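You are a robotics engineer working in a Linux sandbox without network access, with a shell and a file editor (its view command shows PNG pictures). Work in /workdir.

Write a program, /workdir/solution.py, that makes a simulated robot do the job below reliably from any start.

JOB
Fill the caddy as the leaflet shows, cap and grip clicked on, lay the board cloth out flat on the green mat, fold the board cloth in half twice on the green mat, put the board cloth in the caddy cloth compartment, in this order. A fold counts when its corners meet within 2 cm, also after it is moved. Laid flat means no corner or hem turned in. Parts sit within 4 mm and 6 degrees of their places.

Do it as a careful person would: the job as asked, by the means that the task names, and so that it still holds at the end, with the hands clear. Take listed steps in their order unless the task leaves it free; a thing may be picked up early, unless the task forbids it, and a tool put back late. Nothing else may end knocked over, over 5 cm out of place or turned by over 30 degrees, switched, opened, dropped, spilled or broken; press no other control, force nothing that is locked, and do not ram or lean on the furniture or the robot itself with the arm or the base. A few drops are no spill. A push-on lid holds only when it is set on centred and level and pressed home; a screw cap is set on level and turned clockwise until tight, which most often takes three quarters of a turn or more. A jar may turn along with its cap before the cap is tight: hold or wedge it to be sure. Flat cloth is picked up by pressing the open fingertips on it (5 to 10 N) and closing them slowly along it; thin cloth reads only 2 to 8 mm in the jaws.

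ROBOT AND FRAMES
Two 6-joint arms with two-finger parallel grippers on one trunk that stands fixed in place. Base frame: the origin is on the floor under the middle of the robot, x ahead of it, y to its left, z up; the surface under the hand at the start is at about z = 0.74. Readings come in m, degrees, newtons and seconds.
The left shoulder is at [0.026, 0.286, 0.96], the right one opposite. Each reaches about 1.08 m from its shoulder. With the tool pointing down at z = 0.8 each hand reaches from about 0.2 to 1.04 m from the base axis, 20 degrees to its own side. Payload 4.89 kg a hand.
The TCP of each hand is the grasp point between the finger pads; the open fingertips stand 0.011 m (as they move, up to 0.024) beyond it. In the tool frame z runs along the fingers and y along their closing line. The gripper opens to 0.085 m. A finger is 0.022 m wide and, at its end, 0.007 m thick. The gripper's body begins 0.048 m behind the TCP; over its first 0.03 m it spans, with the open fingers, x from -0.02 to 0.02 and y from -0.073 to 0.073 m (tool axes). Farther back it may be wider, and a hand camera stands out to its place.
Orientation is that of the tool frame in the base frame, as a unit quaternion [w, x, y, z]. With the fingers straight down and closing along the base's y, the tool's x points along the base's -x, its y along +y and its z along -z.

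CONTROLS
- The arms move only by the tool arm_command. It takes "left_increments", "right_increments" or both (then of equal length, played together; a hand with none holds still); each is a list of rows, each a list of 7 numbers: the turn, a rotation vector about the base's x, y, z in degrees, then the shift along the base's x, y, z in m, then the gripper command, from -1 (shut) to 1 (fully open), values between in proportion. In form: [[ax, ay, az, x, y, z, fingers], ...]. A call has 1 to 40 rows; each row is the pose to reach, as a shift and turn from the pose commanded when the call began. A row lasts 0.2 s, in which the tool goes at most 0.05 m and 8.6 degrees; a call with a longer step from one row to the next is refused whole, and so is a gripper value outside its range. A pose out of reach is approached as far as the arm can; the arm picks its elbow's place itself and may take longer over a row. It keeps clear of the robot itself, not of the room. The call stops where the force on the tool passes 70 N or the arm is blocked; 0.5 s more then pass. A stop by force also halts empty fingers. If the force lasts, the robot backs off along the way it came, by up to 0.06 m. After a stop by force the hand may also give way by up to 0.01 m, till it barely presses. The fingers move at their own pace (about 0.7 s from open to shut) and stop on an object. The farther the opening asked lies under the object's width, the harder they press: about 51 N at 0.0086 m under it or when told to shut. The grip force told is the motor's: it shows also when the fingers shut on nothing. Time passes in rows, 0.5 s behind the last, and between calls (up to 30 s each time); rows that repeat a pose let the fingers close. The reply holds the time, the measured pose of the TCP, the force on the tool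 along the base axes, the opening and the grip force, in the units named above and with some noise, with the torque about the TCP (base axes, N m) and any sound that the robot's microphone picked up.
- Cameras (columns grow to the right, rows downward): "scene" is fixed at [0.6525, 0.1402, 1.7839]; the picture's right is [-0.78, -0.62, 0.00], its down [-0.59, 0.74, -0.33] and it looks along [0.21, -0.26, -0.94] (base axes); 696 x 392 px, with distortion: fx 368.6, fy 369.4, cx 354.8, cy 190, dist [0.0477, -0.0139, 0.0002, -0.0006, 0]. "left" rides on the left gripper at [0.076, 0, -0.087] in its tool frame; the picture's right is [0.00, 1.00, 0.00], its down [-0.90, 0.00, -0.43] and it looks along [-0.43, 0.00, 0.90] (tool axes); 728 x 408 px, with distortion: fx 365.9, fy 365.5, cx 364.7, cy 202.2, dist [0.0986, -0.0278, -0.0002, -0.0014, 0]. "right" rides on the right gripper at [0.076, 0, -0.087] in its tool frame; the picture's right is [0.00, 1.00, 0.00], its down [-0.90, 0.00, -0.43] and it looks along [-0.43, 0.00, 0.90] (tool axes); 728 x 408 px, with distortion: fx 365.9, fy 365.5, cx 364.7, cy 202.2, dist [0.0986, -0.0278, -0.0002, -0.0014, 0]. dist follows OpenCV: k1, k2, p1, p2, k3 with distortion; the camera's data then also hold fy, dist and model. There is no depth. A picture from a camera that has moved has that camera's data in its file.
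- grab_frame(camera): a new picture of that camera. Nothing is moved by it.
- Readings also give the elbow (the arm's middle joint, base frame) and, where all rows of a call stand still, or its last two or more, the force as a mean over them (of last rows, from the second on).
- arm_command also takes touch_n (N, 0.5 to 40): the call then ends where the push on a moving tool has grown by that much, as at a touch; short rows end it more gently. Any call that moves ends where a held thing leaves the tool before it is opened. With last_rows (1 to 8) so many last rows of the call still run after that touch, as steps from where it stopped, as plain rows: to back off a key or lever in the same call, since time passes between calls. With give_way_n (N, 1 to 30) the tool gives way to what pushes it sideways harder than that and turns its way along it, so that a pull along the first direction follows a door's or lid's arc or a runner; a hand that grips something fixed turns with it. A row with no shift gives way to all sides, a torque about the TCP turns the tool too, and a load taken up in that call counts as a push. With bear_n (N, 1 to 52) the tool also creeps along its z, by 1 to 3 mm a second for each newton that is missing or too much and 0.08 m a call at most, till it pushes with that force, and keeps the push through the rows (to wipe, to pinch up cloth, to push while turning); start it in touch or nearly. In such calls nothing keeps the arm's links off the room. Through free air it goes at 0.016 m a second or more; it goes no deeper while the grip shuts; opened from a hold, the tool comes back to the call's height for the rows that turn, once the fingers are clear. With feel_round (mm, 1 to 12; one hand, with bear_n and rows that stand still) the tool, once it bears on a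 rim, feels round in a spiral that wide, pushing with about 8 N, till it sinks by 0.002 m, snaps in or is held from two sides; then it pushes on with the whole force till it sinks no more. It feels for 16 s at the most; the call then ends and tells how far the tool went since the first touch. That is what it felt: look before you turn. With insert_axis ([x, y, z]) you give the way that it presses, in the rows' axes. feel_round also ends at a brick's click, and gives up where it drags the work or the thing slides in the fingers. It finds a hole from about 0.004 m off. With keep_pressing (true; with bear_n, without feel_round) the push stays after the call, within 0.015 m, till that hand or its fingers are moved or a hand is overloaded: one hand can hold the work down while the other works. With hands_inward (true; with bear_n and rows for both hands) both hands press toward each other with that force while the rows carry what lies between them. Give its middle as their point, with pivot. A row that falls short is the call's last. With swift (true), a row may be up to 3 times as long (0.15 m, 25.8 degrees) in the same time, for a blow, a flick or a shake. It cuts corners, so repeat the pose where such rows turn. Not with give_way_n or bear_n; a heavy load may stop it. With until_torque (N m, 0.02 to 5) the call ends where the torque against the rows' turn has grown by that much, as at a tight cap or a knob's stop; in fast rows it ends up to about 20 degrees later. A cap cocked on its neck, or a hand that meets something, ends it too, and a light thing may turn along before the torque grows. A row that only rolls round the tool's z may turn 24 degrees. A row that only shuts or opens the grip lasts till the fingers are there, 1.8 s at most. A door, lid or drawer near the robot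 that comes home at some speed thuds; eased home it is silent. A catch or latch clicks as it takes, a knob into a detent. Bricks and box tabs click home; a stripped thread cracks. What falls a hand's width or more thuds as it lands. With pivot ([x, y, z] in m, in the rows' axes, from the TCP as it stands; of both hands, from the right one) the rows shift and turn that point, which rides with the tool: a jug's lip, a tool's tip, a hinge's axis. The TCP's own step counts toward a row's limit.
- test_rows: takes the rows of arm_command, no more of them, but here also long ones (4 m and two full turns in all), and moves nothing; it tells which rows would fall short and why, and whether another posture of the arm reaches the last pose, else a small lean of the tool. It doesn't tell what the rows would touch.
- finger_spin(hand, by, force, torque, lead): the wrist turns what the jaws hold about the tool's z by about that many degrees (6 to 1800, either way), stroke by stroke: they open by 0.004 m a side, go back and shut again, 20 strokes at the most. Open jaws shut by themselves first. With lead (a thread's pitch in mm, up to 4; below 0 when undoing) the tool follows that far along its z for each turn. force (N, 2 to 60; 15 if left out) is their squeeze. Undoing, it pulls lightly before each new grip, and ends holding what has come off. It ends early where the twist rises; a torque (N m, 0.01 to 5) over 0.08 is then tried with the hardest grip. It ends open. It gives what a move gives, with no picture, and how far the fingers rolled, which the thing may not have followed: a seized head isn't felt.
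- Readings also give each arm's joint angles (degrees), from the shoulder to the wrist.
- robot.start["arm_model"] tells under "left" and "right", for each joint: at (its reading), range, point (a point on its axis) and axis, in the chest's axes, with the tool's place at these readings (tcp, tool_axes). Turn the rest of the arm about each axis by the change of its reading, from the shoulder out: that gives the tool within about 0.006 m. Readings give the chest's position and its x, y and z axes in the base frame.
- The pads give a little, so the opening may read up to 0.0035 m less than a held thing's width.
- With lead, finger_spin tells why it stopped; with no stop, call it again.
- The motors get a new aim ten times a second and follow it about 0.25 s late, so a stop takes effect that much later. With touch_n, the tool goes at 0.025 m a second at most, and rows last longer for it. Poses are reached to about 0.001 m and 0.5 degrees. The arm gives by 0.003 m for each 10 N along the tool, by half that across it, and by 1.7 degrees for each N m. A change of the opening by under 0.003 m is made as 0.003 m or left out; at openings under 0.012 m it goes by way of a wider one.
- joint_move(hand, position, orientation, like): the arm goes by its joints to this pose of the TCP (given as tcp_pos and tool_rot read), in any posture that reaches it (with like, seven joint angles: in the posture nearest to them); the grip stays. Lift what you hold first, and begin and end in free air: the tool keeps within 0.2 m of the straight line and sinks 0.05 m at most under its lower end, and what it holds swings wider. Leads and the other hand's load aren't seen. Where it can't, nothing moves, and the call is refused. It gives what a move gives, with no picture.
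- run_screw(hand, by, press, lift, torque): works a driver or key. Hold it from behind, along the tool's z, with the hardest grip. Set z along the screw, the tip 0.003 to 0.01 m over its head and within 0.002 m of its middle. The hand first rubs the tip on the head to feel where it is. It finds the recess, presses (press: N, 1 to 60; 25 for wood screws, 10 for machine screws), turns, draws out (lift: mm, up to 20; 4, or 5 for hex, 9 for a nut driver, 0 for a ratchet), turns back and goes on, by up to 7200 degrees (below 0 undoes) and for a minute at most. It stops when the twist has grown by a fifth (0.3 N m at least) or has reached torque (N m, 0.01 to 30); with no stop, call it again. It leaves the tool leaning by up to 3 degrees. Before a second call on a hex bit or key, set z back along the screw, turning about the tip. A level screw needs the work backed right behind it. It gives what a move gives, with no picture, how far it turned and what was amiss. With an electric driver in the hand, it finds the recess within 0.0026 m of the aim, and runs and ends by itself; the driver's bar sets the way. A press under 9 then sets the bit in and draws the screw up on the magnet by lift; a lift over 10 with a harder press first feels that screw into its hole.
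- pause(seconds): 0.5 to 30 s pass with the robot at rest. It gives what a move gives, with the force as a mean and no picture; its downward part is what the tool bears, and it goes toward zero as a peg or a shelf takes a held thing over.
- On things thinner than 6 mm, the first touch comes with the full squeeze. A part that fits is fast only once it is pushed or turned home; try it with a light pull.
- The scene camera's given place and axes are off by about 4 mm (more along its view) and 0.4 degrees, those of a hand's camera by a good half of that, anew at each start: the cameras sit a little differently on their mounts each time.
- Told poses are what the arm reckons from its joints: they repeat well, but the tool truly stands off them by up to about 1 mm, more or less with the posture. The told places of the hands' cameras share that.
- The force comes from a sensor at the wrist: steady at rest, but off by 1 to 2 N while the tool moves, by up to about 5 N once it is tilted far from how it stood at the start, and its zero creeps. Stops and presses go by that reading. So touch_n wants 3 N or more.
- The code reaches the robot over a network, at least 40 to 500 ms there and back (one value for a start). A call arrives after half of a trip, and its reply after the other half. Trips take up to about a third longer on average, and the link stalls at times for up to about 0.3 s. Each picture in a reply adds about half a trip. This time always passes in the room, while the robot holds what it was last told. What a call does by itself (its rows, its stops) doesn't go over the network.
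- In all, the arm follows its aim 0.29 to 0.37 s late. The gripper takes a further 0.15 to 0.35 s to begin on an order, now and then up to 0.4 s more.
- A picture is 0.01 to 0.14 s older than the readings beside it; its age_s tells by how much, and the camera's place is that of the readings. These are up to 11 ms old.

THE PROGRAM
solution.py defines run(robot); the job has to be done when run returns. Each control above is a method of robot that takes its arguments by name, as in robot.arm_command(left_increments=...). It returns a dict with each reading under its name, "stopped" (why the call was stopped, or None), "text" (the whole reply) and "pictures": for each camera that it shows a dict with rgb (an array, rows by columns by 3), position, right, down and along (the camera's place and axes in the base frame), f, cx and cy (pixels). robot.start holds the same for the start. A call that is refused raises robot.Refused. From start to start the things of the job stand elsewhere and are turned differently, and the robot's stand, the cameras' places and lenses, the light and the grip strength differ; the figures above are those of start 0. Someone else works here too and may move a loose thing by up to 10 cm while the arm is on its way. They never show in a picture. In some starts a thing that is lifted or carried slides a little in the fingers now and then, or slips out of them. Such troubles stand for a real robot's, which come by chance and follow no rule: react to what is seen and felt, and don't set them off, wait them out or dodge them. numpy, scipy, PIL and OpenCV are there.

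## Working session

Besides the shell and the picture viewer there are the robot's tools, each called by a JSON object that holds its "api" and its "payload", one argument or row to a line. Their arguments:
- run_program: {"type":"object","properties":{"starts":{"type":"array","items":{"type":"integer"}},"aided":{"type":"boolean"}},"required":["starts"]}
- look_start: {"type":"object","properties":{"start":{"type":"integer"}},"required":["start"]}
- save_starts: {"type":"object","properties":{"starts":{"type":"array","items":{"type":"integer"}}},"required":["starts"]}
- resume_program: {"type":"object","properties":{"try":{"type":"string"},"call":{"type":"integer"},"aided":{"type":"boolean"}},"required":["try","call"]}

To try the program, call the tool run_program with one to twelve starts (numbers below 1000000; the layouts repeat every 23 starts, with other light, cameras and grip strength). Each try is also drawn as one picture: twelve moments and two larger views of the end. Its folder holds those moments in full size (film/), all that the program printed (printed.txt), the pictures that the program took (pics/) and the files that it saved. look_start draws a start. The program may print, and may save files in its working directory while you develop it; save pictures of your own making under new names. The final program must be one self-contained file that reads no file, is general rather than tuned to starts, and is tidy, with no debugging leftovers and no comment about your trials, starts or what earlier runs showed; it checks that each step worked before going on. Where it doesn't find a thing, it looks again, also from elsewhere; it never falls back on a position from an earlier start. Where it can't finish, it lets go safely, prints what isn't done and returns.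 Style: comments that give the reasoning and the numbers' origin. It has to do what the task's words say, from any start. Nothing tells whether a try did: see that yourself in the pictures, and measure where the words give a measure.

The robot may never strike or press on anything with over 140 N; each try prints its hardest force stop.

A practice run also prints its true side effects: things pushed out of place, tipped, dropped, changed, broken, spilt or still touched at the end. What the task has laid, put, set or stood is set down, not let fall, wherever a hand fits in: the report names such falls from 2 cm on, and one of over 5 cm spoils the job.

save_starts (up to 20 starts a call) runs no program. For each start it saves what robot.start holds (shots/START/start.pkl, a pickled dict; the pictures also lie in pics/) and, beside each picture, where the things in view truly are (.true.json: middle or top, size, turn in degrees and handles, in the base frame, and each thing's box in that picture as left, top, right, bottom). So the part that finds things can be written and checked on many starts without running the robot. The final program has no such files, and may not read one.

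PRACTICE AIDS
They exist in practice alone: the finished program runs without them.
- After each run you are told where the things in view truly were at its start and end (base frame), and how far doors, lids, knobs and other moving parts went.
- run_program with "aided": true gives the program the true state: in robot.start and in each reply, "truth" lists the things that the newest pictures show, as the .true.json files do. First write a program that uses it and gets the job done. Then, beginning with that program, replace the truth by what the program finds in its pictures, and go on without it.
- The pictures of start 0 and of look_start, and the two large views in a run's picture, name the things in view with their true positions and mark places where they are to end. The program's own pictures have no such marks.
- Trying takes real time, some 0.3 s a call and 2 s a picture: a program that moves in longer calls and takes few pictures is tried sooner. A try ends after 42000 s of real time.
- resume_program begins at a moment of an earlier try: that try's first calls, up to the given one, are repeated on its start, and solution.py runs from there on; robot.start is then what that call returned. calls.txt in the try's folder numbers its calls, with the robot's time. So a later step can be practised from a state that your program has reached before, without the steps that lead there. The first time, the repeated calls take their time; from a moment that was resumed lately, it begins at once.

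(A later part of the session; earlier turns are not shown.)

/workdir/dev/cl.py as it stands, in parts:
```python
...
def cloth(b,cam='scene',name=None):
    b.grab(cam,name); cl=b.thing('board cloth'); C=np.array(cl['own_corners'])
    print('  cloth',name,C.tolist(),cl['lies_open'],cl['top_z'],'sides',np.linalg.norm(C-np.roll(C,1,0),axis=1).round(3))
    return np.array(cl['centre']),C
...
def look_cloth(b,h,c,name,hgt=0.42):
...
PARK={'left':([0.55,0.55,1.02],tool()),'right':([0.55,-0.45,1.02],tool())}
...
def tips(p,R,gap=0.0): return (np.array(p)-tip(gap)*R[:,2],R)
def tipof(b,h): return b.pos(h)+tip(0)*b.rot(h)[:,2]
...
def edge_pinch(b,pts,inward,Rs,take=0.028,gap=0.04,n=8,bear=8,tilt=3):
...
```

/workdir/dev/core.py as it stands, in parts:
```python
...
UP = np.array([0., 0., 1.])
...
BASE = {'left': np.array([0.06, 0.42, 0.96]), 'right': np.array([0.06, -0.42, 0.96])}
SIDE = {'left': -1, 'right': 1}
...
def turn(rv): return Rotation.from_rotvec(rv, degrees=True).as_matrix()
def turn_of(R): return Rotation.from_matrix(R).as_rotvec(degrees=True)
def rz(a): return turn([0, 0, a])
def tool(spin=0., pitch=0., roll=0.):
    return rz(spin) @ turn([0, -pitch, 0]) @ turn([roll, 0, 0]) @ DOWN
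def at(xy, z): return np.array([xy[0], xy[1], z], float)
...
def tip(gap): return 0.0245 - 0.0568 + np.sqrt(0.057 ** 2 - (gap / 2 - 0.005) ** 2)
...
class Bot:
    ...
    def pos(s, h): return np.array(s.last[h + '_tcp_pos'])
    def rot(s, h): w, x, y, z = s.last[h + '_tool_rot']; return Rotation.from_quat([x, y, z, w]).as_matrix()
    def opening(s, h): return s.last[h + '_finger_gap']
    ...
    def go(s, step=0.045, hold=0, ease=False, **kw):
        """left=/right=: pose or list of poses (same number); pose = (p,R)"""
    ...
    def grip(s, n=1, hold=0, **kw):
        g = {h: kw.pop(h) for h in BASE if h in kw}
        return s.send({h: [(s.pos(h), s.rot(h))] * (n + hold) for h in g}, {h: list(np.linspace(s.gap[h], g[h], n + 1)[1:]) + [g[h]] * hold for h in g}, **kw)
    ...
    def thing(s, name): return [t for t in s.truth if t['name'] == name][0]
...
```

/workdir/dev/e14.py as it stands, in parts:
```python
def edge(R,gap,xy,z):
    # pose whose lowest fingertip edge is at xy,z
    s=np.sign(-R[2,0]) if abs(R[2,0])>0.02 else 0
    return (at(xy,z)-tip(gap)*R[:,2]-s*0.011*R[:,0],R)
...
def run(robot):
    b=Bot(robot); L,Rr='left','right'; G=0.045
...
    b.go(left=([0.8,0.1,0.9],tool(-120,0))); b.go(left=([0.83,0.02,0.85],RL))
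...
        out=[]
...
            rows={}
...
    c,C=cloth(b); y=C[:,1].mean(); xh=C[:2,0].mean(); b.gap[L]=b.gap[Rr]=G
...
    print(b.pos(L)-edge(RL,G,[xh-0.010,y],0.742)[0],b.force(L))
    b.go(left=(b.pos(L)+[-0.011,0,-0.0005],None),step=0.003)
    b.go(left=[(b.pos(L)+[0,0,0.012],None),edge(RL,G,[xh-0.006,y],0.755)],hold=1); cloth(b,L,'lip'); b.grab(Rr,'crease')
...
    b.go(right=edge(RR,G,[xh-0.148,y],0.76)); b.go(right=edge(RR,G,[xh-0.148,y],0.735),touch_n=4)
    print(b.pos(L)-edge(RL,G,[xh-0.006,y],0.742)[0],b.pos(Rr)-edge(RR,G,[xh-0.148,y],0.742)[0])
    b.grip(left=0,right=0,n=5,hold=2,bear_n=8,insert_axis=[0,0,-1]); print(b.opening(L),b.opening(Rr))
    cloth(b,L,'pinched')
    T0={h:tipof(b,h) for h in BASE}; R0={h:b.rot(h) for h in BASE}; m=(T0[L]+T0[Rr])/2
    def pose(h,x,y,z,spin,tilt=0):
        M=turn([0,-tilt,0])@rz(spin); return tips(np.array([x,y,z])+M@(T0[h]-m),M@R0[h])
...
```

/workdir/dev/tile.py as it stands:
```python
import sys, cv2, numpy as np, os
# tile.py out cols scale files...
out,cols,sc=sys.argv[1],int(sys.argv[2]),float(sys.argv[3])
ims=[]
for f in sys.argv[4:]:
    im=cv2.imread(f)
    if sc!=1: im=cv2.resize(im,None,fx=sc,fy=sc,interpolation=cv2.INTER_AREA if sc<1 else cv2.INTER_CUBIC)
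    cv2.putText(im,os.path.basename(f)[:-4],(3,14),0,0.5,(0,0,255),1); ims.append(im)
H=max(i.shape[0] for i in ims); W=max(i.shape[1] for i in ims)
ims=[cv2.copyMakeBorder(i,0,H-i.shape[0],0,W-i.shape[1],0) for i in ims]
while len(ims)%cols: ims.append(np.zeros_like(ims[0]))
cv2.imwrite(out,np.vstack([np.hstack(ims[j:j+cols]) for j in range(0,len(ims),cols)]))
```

{"api": "resume_program", "payload": {
  "try": "016_start9",
  "call": 74,
  "aided": true
}}

```text
start 9: the program ran to its end; ended at 284 s after 26 calls; force stops 0; side effects: none; picture: runs/029_start9/film.png
truly, at the start (base frame, m): kit caddy middle [0.881, -0.304, 0.758], turned -89.0 degrees; kit pen middle [0.945, -0.528, 0.812], turned -90.0 degrees; kit pen middle [0.945, -0.436, 0.812], turned -90.0 degrees; kit pen middle [0.945, -0.574, 0.812], turned -90.0 degrees; kit pen middle [0.945, -0.482, 0.812], turned -90.0 degrees; cleaner bottle middle [0.956, -0.623, 0.798], turned 35.0 degrees; eraser pad middle [0.653, -0.49, 0.751], turned -156.0 degrees; spray cap middle [1.027, -0.49, 0.755], turned 69.0 degrees; eraser grip middle [0.789, -0.506, 0.751], turned -138.0 degrees; board cloth middle [0.882, 0.263, 0.758], its own corners [[0.772, 0.229, 0.742], [0.879, 0.228, 0.741], [0.927, 0.386, 0.745], [0.921, 0.161, 0.743]], 30% lying open; green mat top [0.835, 0.008, 0.742], turned -90.0 degrees; caddy cloth compartment top [0.829, -0.305, 0.744], turned -89.0 degrees
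truly, at the end (base frame, m): kit caddy middle [0.881, -0.304, 0.758], turned -89.0 degrees; kit pen middle [0.945, -0.528, 0.812], turned -90.0 degrees; kit pen middle [0.945, -0.436, 0.812], turned -90.0 degrees; kit pen middle [0.945, -0.574, 0.812], turned -90.0 degrees; kit pen middle [0.945, -0.482, 0.812], turned -90.0 degrees; cleaner bottle middle [0.956, -0.623, 0.798], turned 35.0 degrees; eraser pad middle [0.653, -0.49, 0.751], turned -156.0 degrees; spray cap middle [1.027, -0.49, 0.755], turned 69.0 degrees; eraser grip middle [0.789, -0.506, 0.751], turned -138.0 degrees; board cloth middle [0.756, 0.017, 0.745], its own corners [[0.833, -0.137, 0.743], [0.833, 0.161, 0.744], [0.793, 0.172, 0.759], [0.825, -0.116, 0.745]], 52% lying open; green mat top [0.835, 0.008, 0.742], turned -90.0 degrees; caddy cloth compartment top [0.829, -0.305, 0.744], turned -89.0 degrees
  cloth None [[0.835, -0.137, 0.743], [0.833, 0.161, 0.743], [0.831, 0.167, 0.747], [0.831, -0.13, 0.745]] 0.52 0.751 sides [0.008 0.298 0.007 0.297]
   ! 231.4 left hand out of reach, approached as far as the arm can: row 19 (row 19: the arm would meet the other arm; short by 0.006 m and 0.0 degrees)
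   ! 231.4 right hand out of reach, approached as far as the arm can: row 19 (row 19: the arm would meet the other arm; short by 0.039 m and 1.0 degrees)
   ! 232.7 left hand out of reach, approached as far as the arm can: row 1 (row 1: the arm would meet the other arm; short by 0.023 m and 0.0 degrees)
[0.0003 0.0002 0.0164] [-0.4  1.5  1.4]
   ! 234.2 left hand out of reach, approached as far as the arm can: row 2 (row 2: the arm would meet the other arm; short by 0.005 m and 0.0 degrees)
  cloth lip [[0.835, -0.137, 0.743], [0.833, 0.161, 0.743], [0.831, 0.167, 0.747], [0.831, -0.13, 0.745]] 0.52 0.751 sides [0.008 0.298 0.007 0.297]
   ! 238.8 left hand out of reach, approached as far as the arm can: row 1 (row 1: the arm would meet the other arm; short by 0.018 m and 1.0 degrees)
   ! 240.1 right hand out of reach, approached as far as the arm can: row 1 (row 1: the arm would meet the other arm; short by 0.032 m and 0.0 degrees)
   ! 241.4 right hand out of reach, approached as far as the arm can: row 1 (row 1: the arm would meet the other arm; short by 0.043 m and 0.0 degrees)
[-0.0002  0.0004  0.0119] [-0.013  -0.0348  0.0702]
0.0 0.0
  cloth pinched [[0.835, -0.137, 0.743], [0.833, 0.161, 0.744], [0.835, 0.162, 0.747], [0.832, -0.127, 0.745]] 0.52 0.752 sides [0.011 0.298 0.004 0.289]
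  cloth hang [[0.835, -0.137, 0.743], [0.833, 0.161, 0.744], [0.835, 0.162, 0.748], [0.832, -0.127, 0.745]] 0.52 0.752 sides [0.011 0.298 0.005 0.289]
   ! 261.8 left hand out of reach, approached as far as the arm can: row 26 (row 26: joint 3 at its end (1 is at the shoulder); short by 0.003 m and 3.0 degrees)
  cloth hang2 [[0.835, -0.137, 0.743], [0.833, 0.161, 0.744], [0.835, 0.162, 0.748], [0.832, -0.127, 0.745]] 0.52 0.752 sides [0.011 0.298 0.005 0.289]
  cloth None [[0.835, -0.137, 0.743], [0.833, 0.161, 0.744], [0.811, 0.167, 0.762], [0.83, -0.121, 0.745]] 0.52 0.765 sides [0.017 0.298 0.029 0.289]
spread 0.306
   fold2 area 0.0467 open 0.52 top 0.765 sides [0.023 0.298 0.044 0.29 ]
[[0.833, -0.137, 0.743], [0.833, 0.161, 0.744], [0.793, 0.172, 0.759], [0.825, -0.116, 0.745]] spread 0.312
```

```bash
cd /workdir/runs/029_start9; python ../../dev/tile.py /workdir/dev/a.png 2 0.8 v_0[0235]*.png
```

```text
(no output)
```

View /workdir/dev/a.png

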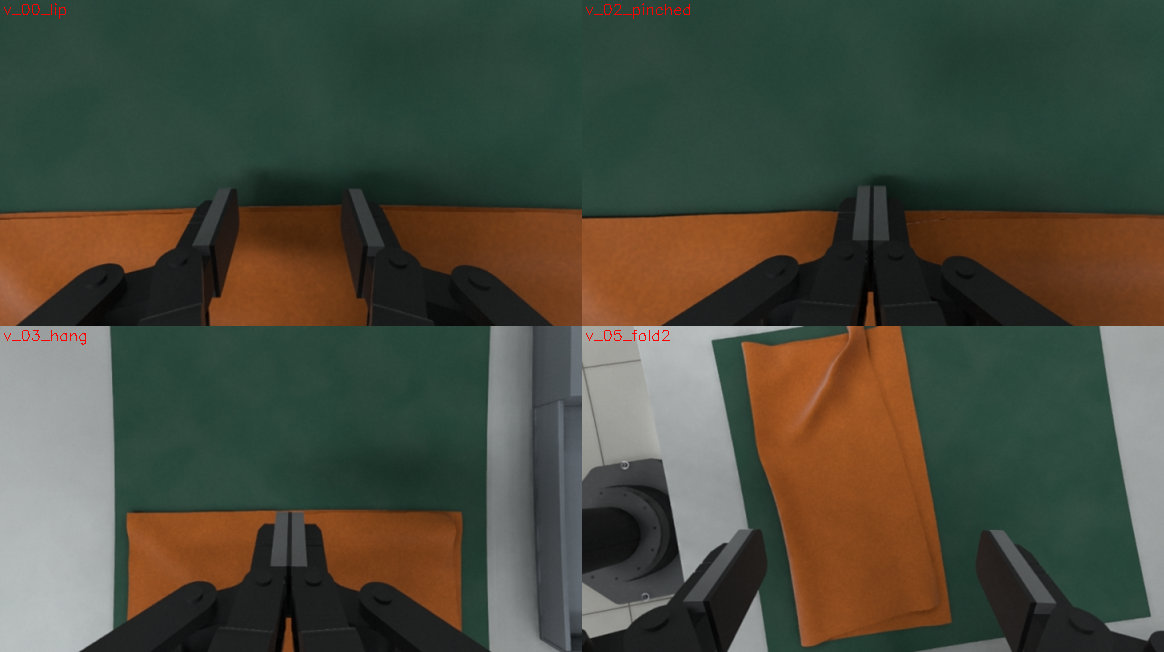

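```bash
cd /workdir; python - <<'EOF'
s=open('dev/e14.py').read()
s=s.replace("RL=tool(180,-25); RR=tool(0,33)","RL=tool(180,-8); RR=tool(0,33)").replace("[xh-0.005,y]","[xh-0.006,y]")
s=s.replace("    c,C=cloth(b); y=C[:,1].mean()","""    b.go(right=([0.6,-0.2,0.9],RR))
    for yy in (0.01,0.11,0.21):
        out=[]
        for a,c in ((0,20),(0,33),(8,25),(8,33),(15,33),(15,38)):
            rows={}
            for h,(p,R) in {L:edge(tool(180,-a),G,[0.84,yy],0.742),Rr:edge(tool(0,c),G,[0.70,yy],0.742)}.items():
                rows[h+'_increments']=[[*map(float,turn_of(R@b.rot(h).T)),*map(float,p-b.pos(h)),0.0]]
            t=robot.test_rows(**rows)['text']; out.append((a,c,t[:150] if yy==0.01 and a in(0,15) and c==33 else 'meet' if 'meet' in t else 'short' if 'short by' in t else 'ok'))
        print(yy,out)
    c,C=cloth(b); y=C[:,1].mean()""")
s=s.replace("right=[([0.6,-0.2,0.9],RR),edge(RR,G,[xh-0.148,y],0.80)])","right=[([0.6,-0.2,0.9],RR),edge(RR,G,[xh-0.20,y],0.78)])")
open('dev/e14.py','w').write(s)
EOF
cat dev/core.py dev/cl.py dev/e14.py > solution.py
```

```text
(no output)
```

{"api": "resume_program", "payload": {
  "try": "016_start9",
  "call": 74,
  "aided": true
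}}

```text
start 9: the program ran to its end; ended at 295 s after 45 calls; force stops 0; side effects: none; picture: runs/030_start9/film.png
truly, at the start (base frame, m): kit caddy middle [0.881, -0.304, 0.758], turned -89.0 degrees; kit pen middle [0.945, -0.528, 0.812], turned -90.0 degrees; kit pen middle [0.945, -0.436, 0.812], turned -90.0 degrees; kit pen middle [0.945, -0.574, 0.812], turned -90.0 degrees; kit pen middle [0.945, -0.482, 0.812], turned -90.0 degrees; cleaner bottle middle [0.956, -0.623, 0.798], turned 35.0 degrees; eraser pad middle [0.653, -0.49, 0.751], turned -156.0 degrees; spray cap middle [1.027, -0.49, 0.755], turned 69.0 degrees; eraser grip middle [0.789, -0.506, 0.751], turned -138.0 degrees; board cloth middle [0.882, 0.263, 0.758], its own corners [[0.772, 0.229, 0.742], [0.879, 0.228, 0.741], [0.927, 0.386, 0.745], [0.921, 0.161, 0.743]], 30% lying open; green mat top [0.835, 0.008, 0.742], turned -90.0 degrees; caddy cloth compartment top [0.829, -0.305, 0.744], turned -89.0 degrees
truly, at the end (base frame, m): kit caddy middle [0.881, -0.304, 0.758], turned -89.0 degrees; kit pen middle [0.945, -0.528, 0.812], turned -90.0 degrees; kit pen middle [0.945, -0.436, 0.812], turned -90.0 degrees; kit pen middle [0.945, -0.574, 0.812], turned -90.0 degrees; kit pen middle [0.945, -0.482, 0.812], turned -90.0 degrees; cleaner bottle middle [0.956, -0.623, 0.798], turned 35.0 degrees; eraser pad middle [0.653, -0.49, 0.751], turned -156.0 degrees; spray cap middle [1.027, -0.49, 0.755], turned 69.0 degrees; eraser grip middle [0.789, -0.506, 0.751], turned -138.0 degrees; board cloth middle [0.793, 0.042, 0.755], its own corners [[0.838, 0.126, 0.755], [0.832, 0.118, 0.754], [0.822, 0.134, 0.753], [0.833, 0.117, 0.762]],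 24% lying open; green mat top [0.835, 0.008, 0.742], turned -90.0 degrees; caddy cloth compartment top [0.829, -0.305, 0.744], turned -89.0 degrees
0.01 [(0, 20, 'ok'), (0, 33, 'every row is in reach'), (8, 25, 'ok'), (8, 33, 'ok'), (15, 33, 'every row is in reach'), (15, 38, 'ok')]
0.11 [(0, 20, 'ok'), (0, 33, 'ok'), (8, 25, 'ok'), (8, 33, 'ok'), (15, 33, 'ok'), (15, 38, 'ok')]
0.21 [(0, 20, 'ok'), (0, 33, 'ok'), (8, 25, 'ok'), (8, 33, 'ok'), (15, 33, 'meet'), (15, 38, 'ok')]
  cloth None [[0.835, -0.137, 0.743], [0.833, 0.161, 0.743], [0.831, 0.167, 0.747], [0.831, -0.13, 0.745]] 0.52 0.751 sides [0.008 0.298 0.007 0.297]
[0.0004 0.0003 0.0014] [-0.5  0.8  1.6]
  cloth lip [[0.835, -0.137, 0.743], [0.833, 0.161, 0.744], [0.831, 0.165, 0.747], [0.83, -0.127, 0.745]] 0.52 0.754 sides [0.011 0.298 0.005 0.292]
[ 0.0002 -0.      0.0003] [0.0002 0.0002 0.0005]
0.002 0.0
  cloth pinched [[0.846, -0.119, 0.743], [0.844, 0.143, 0.744], [0.842, 0.15, 0.748], [0.841, -0.111, 0.745]] 0.49 0.769 sides [0.01  0.262 0.008 0.261]
  cloth hang [[0.878, -0.01, 0.772], [0.86, 0.011, 0.766], [0.883, 0.031, 0.78], [0.866, -0.007, 0.78]] 0.17 0.914 sides [0.015 0.028 0.034 0.042]
   ! 273.1 left hand out of reach, approached as far as the arm can: row 24 (row 24: joint 3 at its end (1 is at the shoulder); short by 0.003 m and 3.0 degrees)
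  cloth hang2 [[0.923, 0.096, 0.769], [0.908, 0.101, 0.771], [0.897, 0.134, 0.787], [0.915, 0.087, 0.776]] 0.13 0.918 sides [0.014 0.016 0.038 0.052]
  cloth None [[0.836, 0.127, 0.755], [0.831, 0.118, 0.754], [0.822, 0.134, 0.752], [0.831, 0.117, 0.762]] 0.23 0.775 sides [0.013 0.01  0.018 0.022]
spread 0.022
   fold2 area 0.0211 open 0.24 top 0.775 sides [0.012 0.01  0.019 0.022]
[[0.838, 0.126, 0.755], [0.832, 0.118, 0.754], [0.822, 0.134, 0.753], [0.833, 0.117, 0.762]] spread 0.022
```

```bash
cd /workdir/runs/030_start9; python ../../dev/tile.py /workdir/dev/a.png 2 0.8 v_0[01235]*.png
```

```text
(no output)
```

View /workdir/dev/a.png

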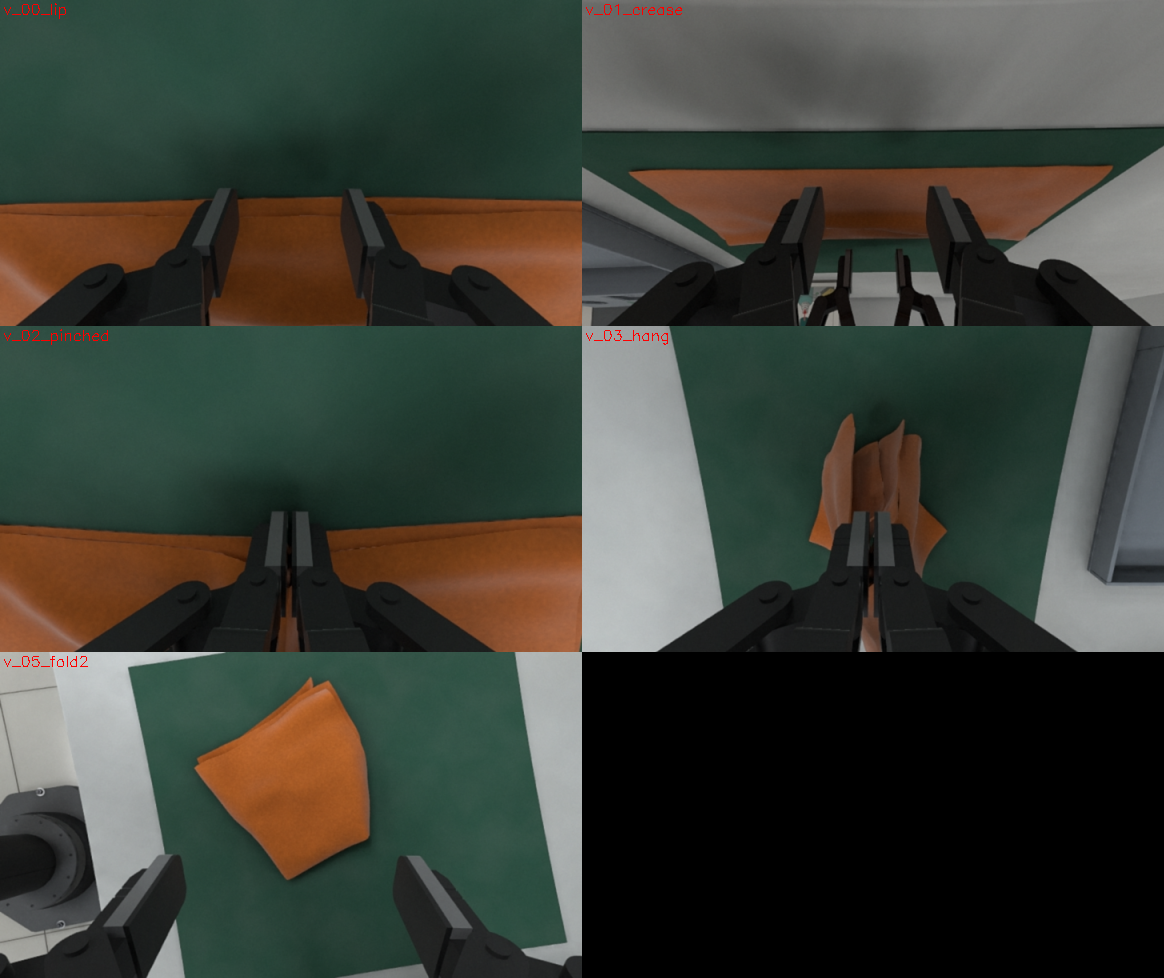

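```bash
cd /workdir; cat > dev/e15.py <<'EOF'
def edge(R,gap,xy,z):
    s=np.sign(-R[2,0]) if abs(R[2,0])>0.02 else 0
    return (at(xy,z)-tip(gap)*R[:,2]-s*0.011*R[:,0],R)
def spread(C): return round(max(np.linalg.norm(a-b) for a in C for b in C),3)
def fold2(b):
    L,Rr='left','right'; G=0.045
    RL=tool(180,-10); RR=tool(0,22)
    b.go(left=([0.8,0.1,0.9],tool(-120,0))); b.go(left=([0.83,0.02,0.85],RL))
    c,C=cloth(b); y=C[:,1].mean(); xh=C[:2,0].mean(); b.gap[L]=b.gap[Rr]=G; xc=xh-0.143
    b.go(left=[edge(RL,G,[xh-0.010,y],0.79),edge(RL,G,[xh-0.010,y],0.752)],right=[([0.6,-0.2,0.9],RR),edge(RR,G,[xh-0.20,y],0.78)])
    b.go(left=edge(RL,G,[xh-0.010,y],0.735),touch_n=3)
    b.go(left=(b.pos(L)+[-0.011,0,-0.0005],None),step=0.003)
    b.go(left=[(b.pos(L)+[0,0,0.012],None),edge(RL,G,[xh-0.006,y],0.755)],hold=1)
    b.go(left=edge(RL,G,[xh-0.006,y],0.735),touch_n=4)
    b.go(right=edge(RR,G,[xc,y],0.76)); b.go(right=edge(RR,G,[xc,y],0.735),touch_n=4)
    b.grip(left=0,right=0,n=5,hold=2,bear_n=8,insert_axis=[0,0,-1]); print(b.opening(L),b.opening(Rr))
    cloth(b,Rr,'pinched')
    T0={h:tipof(b,h) for h in BASE}; R0={h:b.rot(h) for h in BASE}; m=(T0[L]+T0[Rr])/2
    def pose(h,x,y,z,spin,tilt=0):
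        M=turn([0,-tilt,0])@rz(spin); return tips(np.array([x,y,z])+M@(T0[h]-m),M@R0[h])
    b.go(**{h:pose(h,m[0],m[1],0.90,0) for h in BASE},step=0.02,hold=2); cloth(b,L,'hang')
    b.go(**{h:[pose(h,m[0]+(0.88-m[0])*t,m[1],0.90,90*t,15*t) for t in np.linspace(0,1,7)[1:]] for h in BASE},hold=2); cloth(b,'scene')
    b.go(**{h:[pose(h,x,m[1],z,90,t) for x,z,t in [(0.90,0.87,20),(0.885,0.86,20),(0.84,0.853,20),(0.79,0.82,30),(0.745,0.775,40),(0.715,0.757,45)]] for h in BASE},step=0.015,hold=1)
    c,C=cloth(b); print('spread',spread(C))
    b.grip(left=0.025,right=0.025,n=2)
    b.go(**{h:[(b.pos(h)-0.04*(turn([0,-45,0])@-UP),None),(b.pos(h)+[-0.03,0,0.12],None)] for h in BASE})
def carry(b,T):
    h='right'; P=T.P; y=(P[:,1].max()+P[:,1].min())/2; x=P[abs(P[:,1]-y)<0.015,0].min(); print('spine',x,y)
    b.go(left=PARK['left'])
    R=tool(90)
    edge_pinch(b,{h:np.array([x,y])},[1,0],{h:R},take=0.026,gap=0.036,tilt=-8); cloth(b,h,'spine')
    R=b.rot(h); t=tipof(b,h)
    pose=lambda x,y,z,tilt=0: tips([x,y,z],turn([0,-tilt,0])@R)
    b.go(right=[pose(t[0]+0.02,y,0.80),pose(t[0]+0.06,y,0.87),pose(t[0]+0.08,y,0.93)],step=0.02,hold=2); c,C=cloth(b,h,'hang'); print(spread(C))
    cx,cy=b.thing('caddy cloth compartment')['top'][:2]
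    b.go(right=[pose(cx+0.085,cy,0.93,10)],step=0.03,hold=2,ease=True)
    b.go(right=[pose(cx+x,cy,z,t) for x,z,t in [(0.075,0.868,10),(0.04,0.855,10),(0.0,0.82,15),(-0.04,0.775,15),(-0.055,0.757,10)]],step=0.015,hold=1)
    c,C=cloth(b); print(spread(C))
    b.grip(right=0.03,n=2)
    b.go(right=(b.pos(h)+[0,0,0.12],None))
    T=look_cloth(b,h,[cx,cy],'stowed',0.3); print(T.C.tolist(),'spread',spread(T.C))
def run(robot):
    b=Bot(robot); fold2(b)
    b.go(right=PARK['right'])
    T=look_cloth(b,'left',[0.78,0.01],'fold2',0.3); print(T.C.tolist(),'spread',spread(T.C))
    carry(b,T)
EOF
python - <<'EOF'
import numpy as np
exec(open('/workdir/dev/core.py').read())
m=np.array([1,0,0.]); R=turn(np.cross(m,UP)*3)@tool(90); print(R[:,1],R[:,2])
EOF
cat dev/core.py dev/cl.py dev/e15.py > solution.py
```

```text
[-0.9986  0.     -0.0523] [ 0.0523  0.     -0.9986]
```

```bash
cd /workdir; sed -i 's/tilt=-8/tilt=8/' dev/e15.py; cat dev/core.py dev/cl.py dev/e15.py > solution.py
```

```text
(no output)
```

{"api": "resume_program", "payload": {
  "try": "016_start9",
  "call": 74,
  "aided": true
}}

```text
start 9: the program ran to its end; ended at 321 s after 38 calls; force stops 0; side effects: none; picture: runs/031_start9/film.png
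truly, at the start (base frame, m): kit caddy middle [0.881, -0.304, 0.758], turned -89.0 degrees; kit pen middle [0.945, -0.528, 0.812], turned -90.0 degrees; kit pen middle [0.945, -0.436, 0.812], turned -90.0 degrees; kit pen middle [0.945, -0.574, 0.812], turned -90.0 degrees; kit pen middle [0.945, -0.482, 0.812], turned -90.0 degrees; cleaner bottle middle [0.956, -0.623, 0.798], turned 35.0 degrees; eraser pad middle [0.653, -0.49, 0.751], turned -156.0 degrees; spray cap middle [1.027, -0.49, 0.755], turned 69.0 degrees; eraser grip middle [0.789, -0.506, 0.751], turned -138.0 degrees; board cloth middle [0.882, 0.263, 0.758], its own corners [[0.772, 0.229, 0.742], [0.879, 0.228, 0.741], [0.927, 0.386, 0.745], [0.921, 0.161, 0.743]], 30% lying open; green mat top [0.835, 0.008, 0.742], turned -90.0 degrees; caddy cloth compartment top [0.829, -0.305, 0.744], turned -89.0 degrees
truly, at the end (base frame, m): kit caddy middle [0.881, -0.304, 0.758], turned -89.0 degrees; eraser pad middle [0.653, -0.49, 0.751], turned -156.0 degrees; eraser grip middle [0.789, -0.506, 0.751], turned -138.0 degrees; board cloth middle [0.835, -0.307, 0.755], its own corners [[0.92, -0.258, 0.746], [0.9, -0.268, 0.745], [0.891, -0.236, 0.745], [0.915, -0.29, 0.753]], 23% lying open; green mat top [0.835, 0.008, 0.742], turned -90.0 degrees; caddy cloth compartment top [0.829, -0.305, 0.744], turned -89.0 degrees; leaflet middle [1.171, -0.261, 0.873], turned -93.0 degrees
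  cloth None [[0.835, -0.137, 0.743], [0.833, 0.161, 0.743], [0.831, 0.167, 0.747], [0.831, -0.13, 0.745]] 0.52 0.751 sides [0.008 0.298 0.007 0.297]
   ! 239.5 right hand out of reach, approached as far as the arm can: row 2 (row 2: the arm would meet the other arm; short by 0.015 m and 0.0 degrees)
0.0016 0.0032
  cloth pinched [[0.84, -0.118, 0.743], [0.834, 0.146, 0.744], [0.833, 0.147, 0.746], [0.835, -0.11, 0.745]] 0.46 0.773 sides [0.01  0.264 0.002 0.257]
  cloth hang [[0.834, 0.006, 0.76], [0.829, 0.041, 0.764], [0.838, 0.042, 0.776], [0.822, 0.007, 0.772]] 0.08 0.917 sides [0.017 0.036 0.015 0.039]
  cloth None [[0.888, 0.08, 0.764], [0.858, 0.075, 0.768], [0.856, 0.073, 0.768], [0.887, 0.063, 0.774]] 0.08 0.917 sides [0.02  0.031 0.003 0.033]
  cloth None [[0.851, 0.081, 0.745], [0.841, 0.078, 0.745], [0.841, 0.078, 0.743], [0.844, 0.071, 0.748]] 0.26 0.77 sides [0.013 0.01  0.002 0.009]
spread 0.013
   fold2 area 0.0239 open 0.27 top 0.762 sides [0.013 0.01  0.002 0.009]
[[0.851, 0.081, 0.745], [0.841, 0.078, 0.745], [0.841, 0.078, 0.743], [0.843, 0.071, 0.749]] spread 0.013
spine 0.6930000000000001 0.011000000000000003
edge pinched [('right', [0.7186, 0.0111, 0.7482], 0.0056)]
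  cloth spine [[0.851, 0.077, 0.745], [0.842, 0.078, 0.745], [0.841, 0.078, 0.743], [0.838, 0.066, 0.749]] 0.25 0.768 sides [0.017 0.009 0.002 0.014]
  cloth hang [[0.804, 0.067, 0.777], [0.776, 0.056, 0.779], [0.77, 0.065, 0.783], [0.811, 0.026, 0.786]] 0.09 0.933 sides [0.043 0.03  0.012 0.057]
0.057
  cloth None [[0.917, -0.26, 0.758], [0.906, -0.272, 0.745], [0.888, -0.238, 0.745], [0.912, -0.292, 0.761]] 0.22 0.776 sides [0.033 0.021 0.038 0.061]
0.061
   stowed area 0.0205 open 0.23 top 0.783 sides [0.033 0.022 0.033 0.06 ]
[[0.92, -0.258, 0.746], [0.9, -0.268, 0.745], [0.891, -0.236, 0.745], [0.915, -0.29, 0.753]] spread 0.06
```

```bash
cd /workdir/runs/031_start9; ls; python ../../dev/tile.py /workdir/dev/a.png 2 0.8 v_0[124578]*.png
```

```text
calls.txt
film
film.png
pics
printed.txt
solution.py
t_02_fold2.png
t_05_stowed.png
v_00_pinched.pkl
v_00_pinched.png
v_01_hang.pkl
v_01_hang.png
v_02_fold2.pkl
v_02_fold2.png
v_03_spine.pkl
v_03_spine.png
v_04_hang.pkl
v_04_hang.png
v_05_stowed.pkl
v_05_stowed.png
```

View /workdir/dev/a.png

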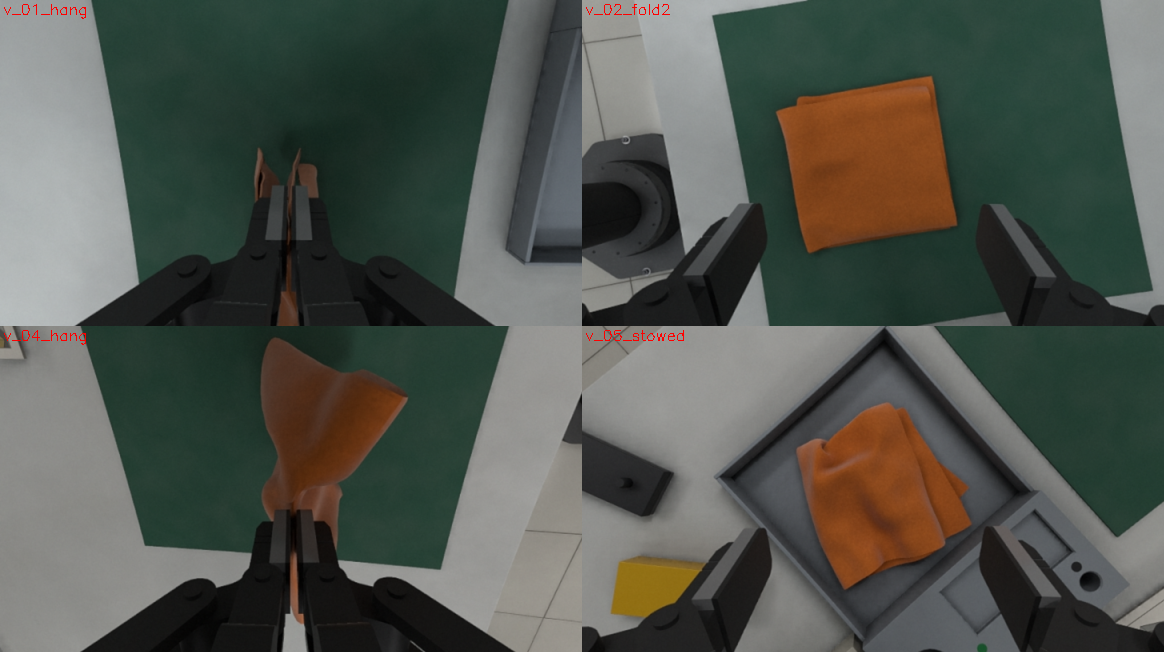

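```bash
cd /workdir; grep -n "" runs/031_start9/calls.txt | sed -n '92,104p' | cut -c1-150; cat > dev/e16.py <<'EOF'
def spread(C): return round(max(np.linalg.norm(a-b) for a in C for b in C),3)
def run(robot):
    b=Bot(robot); L,Rr='left','right'
    T=look_cloth(b,'left',[0.78,0.01],'fold2',0.3)
    b.gap[Rr]=0.03; b.go(right=[([0.728,-0.304,0.9],tool(90)),([0.728,-0.304,0.777],tool(90))]); b.grip(right=0,hold=1)
    b.go(right=([0.603,-0.29,0.777],tool(89)),step=0.02); b.grip(right=0.03); b.go(right=([0.65,-0.2,0.9],tool(90)))
    P=T.P; y1,y0=P[:,1].max(),P[:,1].min(); ys={L:y1-0.020,Rr:y0+0.016}
    pts={h:np.array([P[abs(P[:,1]-y)<0.008,0].min(),y]) for h,y in ys.items()}; print(pts)
    b.go(left=([0.7,0.12,0.9],tool(-90,12)))
    edge_pinch(b,pts,[1,0],{h:tool(SIDE[h]*90,12) for h in BASE},take=0.028,gap=0.036,tilt=8); cloth(b,L,'spine')
    T0={h:tipof(b,h) for h in BASE}; R0={h:b.rot(h) for h in BASE}; m=(T0[L]+T0[Rr])/2; y=m[1]
    def pose(h,x,y,z,tilt=0):
        M=turn([0,-tilt,0]); return tips(np.array([x,y,z])+M@(T0[h]-m),M@R0[h])
    b.go(**{h:[pose(h,m[0]+0.01,y,0.80),pose(h,m[0]+0.04,y,0.87),pose(h,m[0]+0.05,y,0.92,10)] for h in BASE},step=0.02,hold=2); c,C=cloth(b,L,'hang'); print(spread(C))
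    cx,cy=b.thing('caddy cloth compartment')['top'][:2]
    b.go(**{h:[pose(h,cx+0.075,cy,0.92,15)] for h in BASE},step=0.03,hold=2,ease=True); cloth(b,Rr,'over')
    b.go(**{h:[pose(h,cx+x,cy,z,t) for x,z,t in [(0.07,0.865,15),(0.035,0.855,15),(-0.005,0.82,15),(-0.045,0.775,15),(-0.06,0.757,10)]] for h in BASE},step=0.015,hold=1)
    c,C=cloth(b); print(spread(C))
    b.grip(right=0.025,left=0.025,n=2)
    b.go(**{h:(b.pos(h)+[0,0,0.12],None) for h in BASE}); b.go(left=PARK[L])
    T=look_cloth(b,Rr,[cx,cy],'stowed',0.3); print(T.C.tolist(),'spread',spread(T.C))
EOF
cat dev/core.py dev/cl.py dev/e16.py > solution.py
```

```text
92:92 263.1 s arm_command
93:93 263.7 s grab_frame
94:94 266.2 s arm_command
95:95 268.2 s arm_command
96:96 273.4 s arm_command
97:97 277.3 s arm_command
98:98 277.7 s grab_frame
99:99 282.8 s arm_command
100:100 287.2 s arm_command
101:101 289.1 s arm_command
102:102 292.2 s arm_command
103:103 292.6 s grab_frame
104:104 296.8 s arm_command
```

{"api": "resume_program", "payload": {
  "try": "031_start9",
  "call": 97,
  "aided": true
}}

```text
start 9: the program ran to its end; ended at 338 s after 24 calls; force stops 0; side effects: none; picture: runs/032_start9/film.png
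truly, at the start (base frame, m): kit caddy middle [0.881, -0.304, 0.758], turned -89.0 degrees; kit pen middle [0.945, -0.528, 0.812], turned -90.0 degrees; kit pen middle [0.945, -0.436, 0.812], turned -90.0 degrees; kit pen middle [0.945, -0.574, 0.812], turned -90.0 degrees; kit pen middle [0.945, -0.482, 0.812], turned -90.0 degrees; cleaner bottle middle [0.956, -0.623, 0.798], turned 35.0 degrees; eraser pad middle [0.653, -0.49, 0.751], turned -156.0 degrees; spray cap middle [1.027, -0.49, 0.755], turned 69.0 degrees; eraser grip middle [0.789, -0.506, 0.751], turned -138.0 degrees; board cloth middle [0.882, 0.263, 0.758], its own corners [[0.772, 0.229, 0.742], [0.879, 0.228, 0.741], [0.927, 0.386, 0.745], [0.921, 0.161, 0.743]], 30% lying open; green mat top [0.835, 0.008, 0.742], turned -90.0 degrees; caddy cloth compartment top [0.829, -0.305, 0.744], turned -89.0 degrees
truly, at the end (base frame, m): kit caddy middle [0.756, -0.298, 0.758], turned -92.0 degrees; kit pen middle [0.945, -0.528, 0.812], turned -90.0 degrees; kit pen middle [0.945, -0.436, 0.812], turned -90.0 degrees; kit pen middle [0.945, -0.574, 0.812], turned -90.0 degrees; kit pen middle [0.945, -0.482, 0.812], turned -90.0 degrees; cleaner bottle middle [0.956, -0.623, 0.798], turned 35.0 degrees; eraser pad middle [0.653, -0.49, 0.751], turned -156.0 degrees; spray cap middle [1.027, -0.49, 0.755], turned 69.0 degrees; eraser grip middle [0.789, -0.506, 0.751], turned -138.0 degrees; board cloth middle [0.706, -0.299, 0.749], its own corners [[0.793, -0.237, 0.745], [0.774, -0.233, 0.745], [0.766, -0.231, 0.745], [0.776, -0.232, 0.746]], 28% lying open; green mat top [0.835, 0.008, 0.742], turned -90.0 degrees; caddy cloth compartment top [0.704, -0.297, 0.744], turned -92.0 degrees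; leaflet middle [1.171, -0.261, 0.873], turned -93.0 degrees
   fold2 area 0.0238 open 0.27 top 0.762 sides [0.013 0.01  0.002 0.009]
{'left': array([0.691, 0.069]), 'right': array([ 0.693, -0.051])}
edge pinched [('left', [0.7163, 0.0683, 0.7446], 0.0032), ('right', [0.7183, -0.0506, 0.7455], 0.0052)]
  cloth spine [[0.849, 0.081, 0.745], [0.841, 0.078, 0.745], [0.841, 0.078, 0.743], [0.84, 0.075, 0.748]] 0.25 0.76 sides [0.011 0.009 0.002 0.006]
  cloth hang [[0.784, 0.064, 0.767], [0.768, 0.072, 0.778], [0.767, 0.075, 0.78], [0.782, 0.069, 0.789]] 0.07 0.929 sides [0.023 0.021 0.004 0.018]
0.024
  cloth over [[0.796, -0.244, 0.77], [0.78, -0.235, 0.781], [0.779, -0.231, 0.783], [0.793, -0.238, 0.793]] 0.07 0.933 sides [0.024 0.021 0.005 0.019]
  cloth None [[0.792, -0.238, 0.745], [0.773, -0.233, 0.745], [0.766, -0.231, 0.745], [0.775, -0.232, 0.746]] 0.26 0.77 sides [0.018 0.02  0.007 0.009]
0.027
   stowed area 0.0244 open 0.28 top 0.764 sides [0.018 0.019 0.008 0.01 ]
[[0.793, -0.237, 0.745], [0.774, -0.233, 0.745], [0.766, -0.231, 0.745], [0.776, -0.232, 0.746]] spread 0.028
```

```bash
cd /workdir/runs/032_start9; python ../../dev/tile.py /workdir/dev/a.png 2 0.8 v_0[1234]*.png
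```

```text
(no output)
```

View /workdir/dev/a.png

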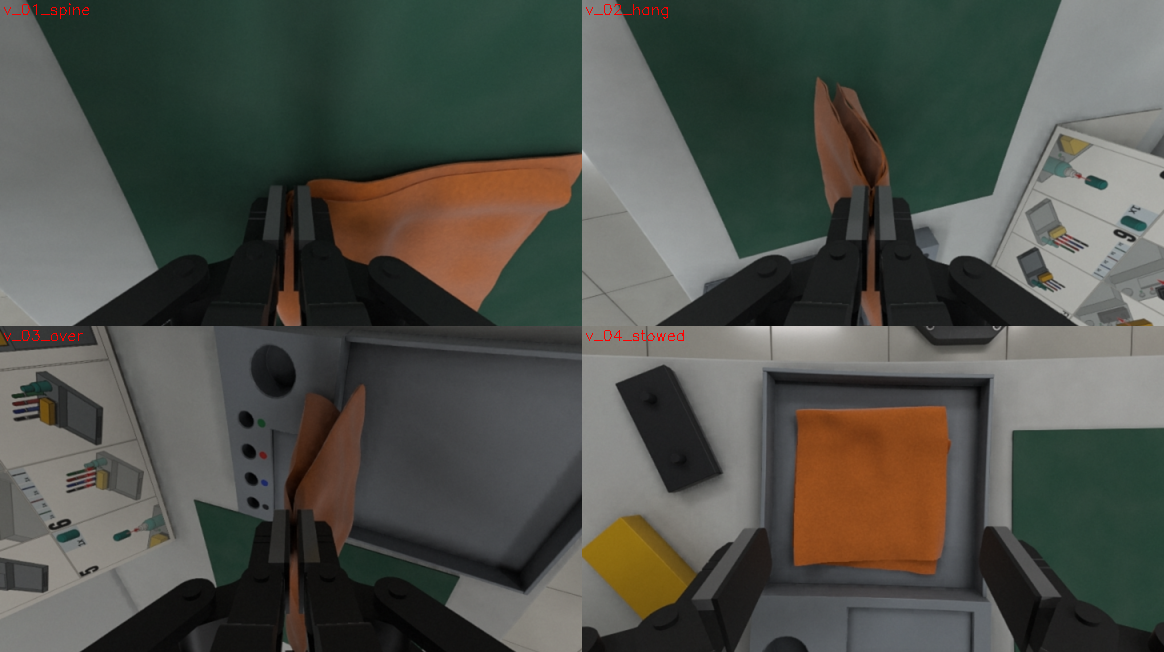

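```bash
cd /workdir/runs/032_start9; python - <<'EOF'
import cv2,numpy as np
a=cv2.imread('v_00_fold2.png')[70:330,220:490]; b=cv2.imread('v_04_stowed.png')[70:330,230:500]
im=np.hstack([a,b]); im=cv2.resize(im,None,fx=2.4,fy=2.4,interpolation=cv2.INTER_CUBIC)
cv2.imwrite('/workdir/dev/a.png',np.clip(im*1.4,0,255).astype(np.uint8))
EOF
```

```text
(no output)
```

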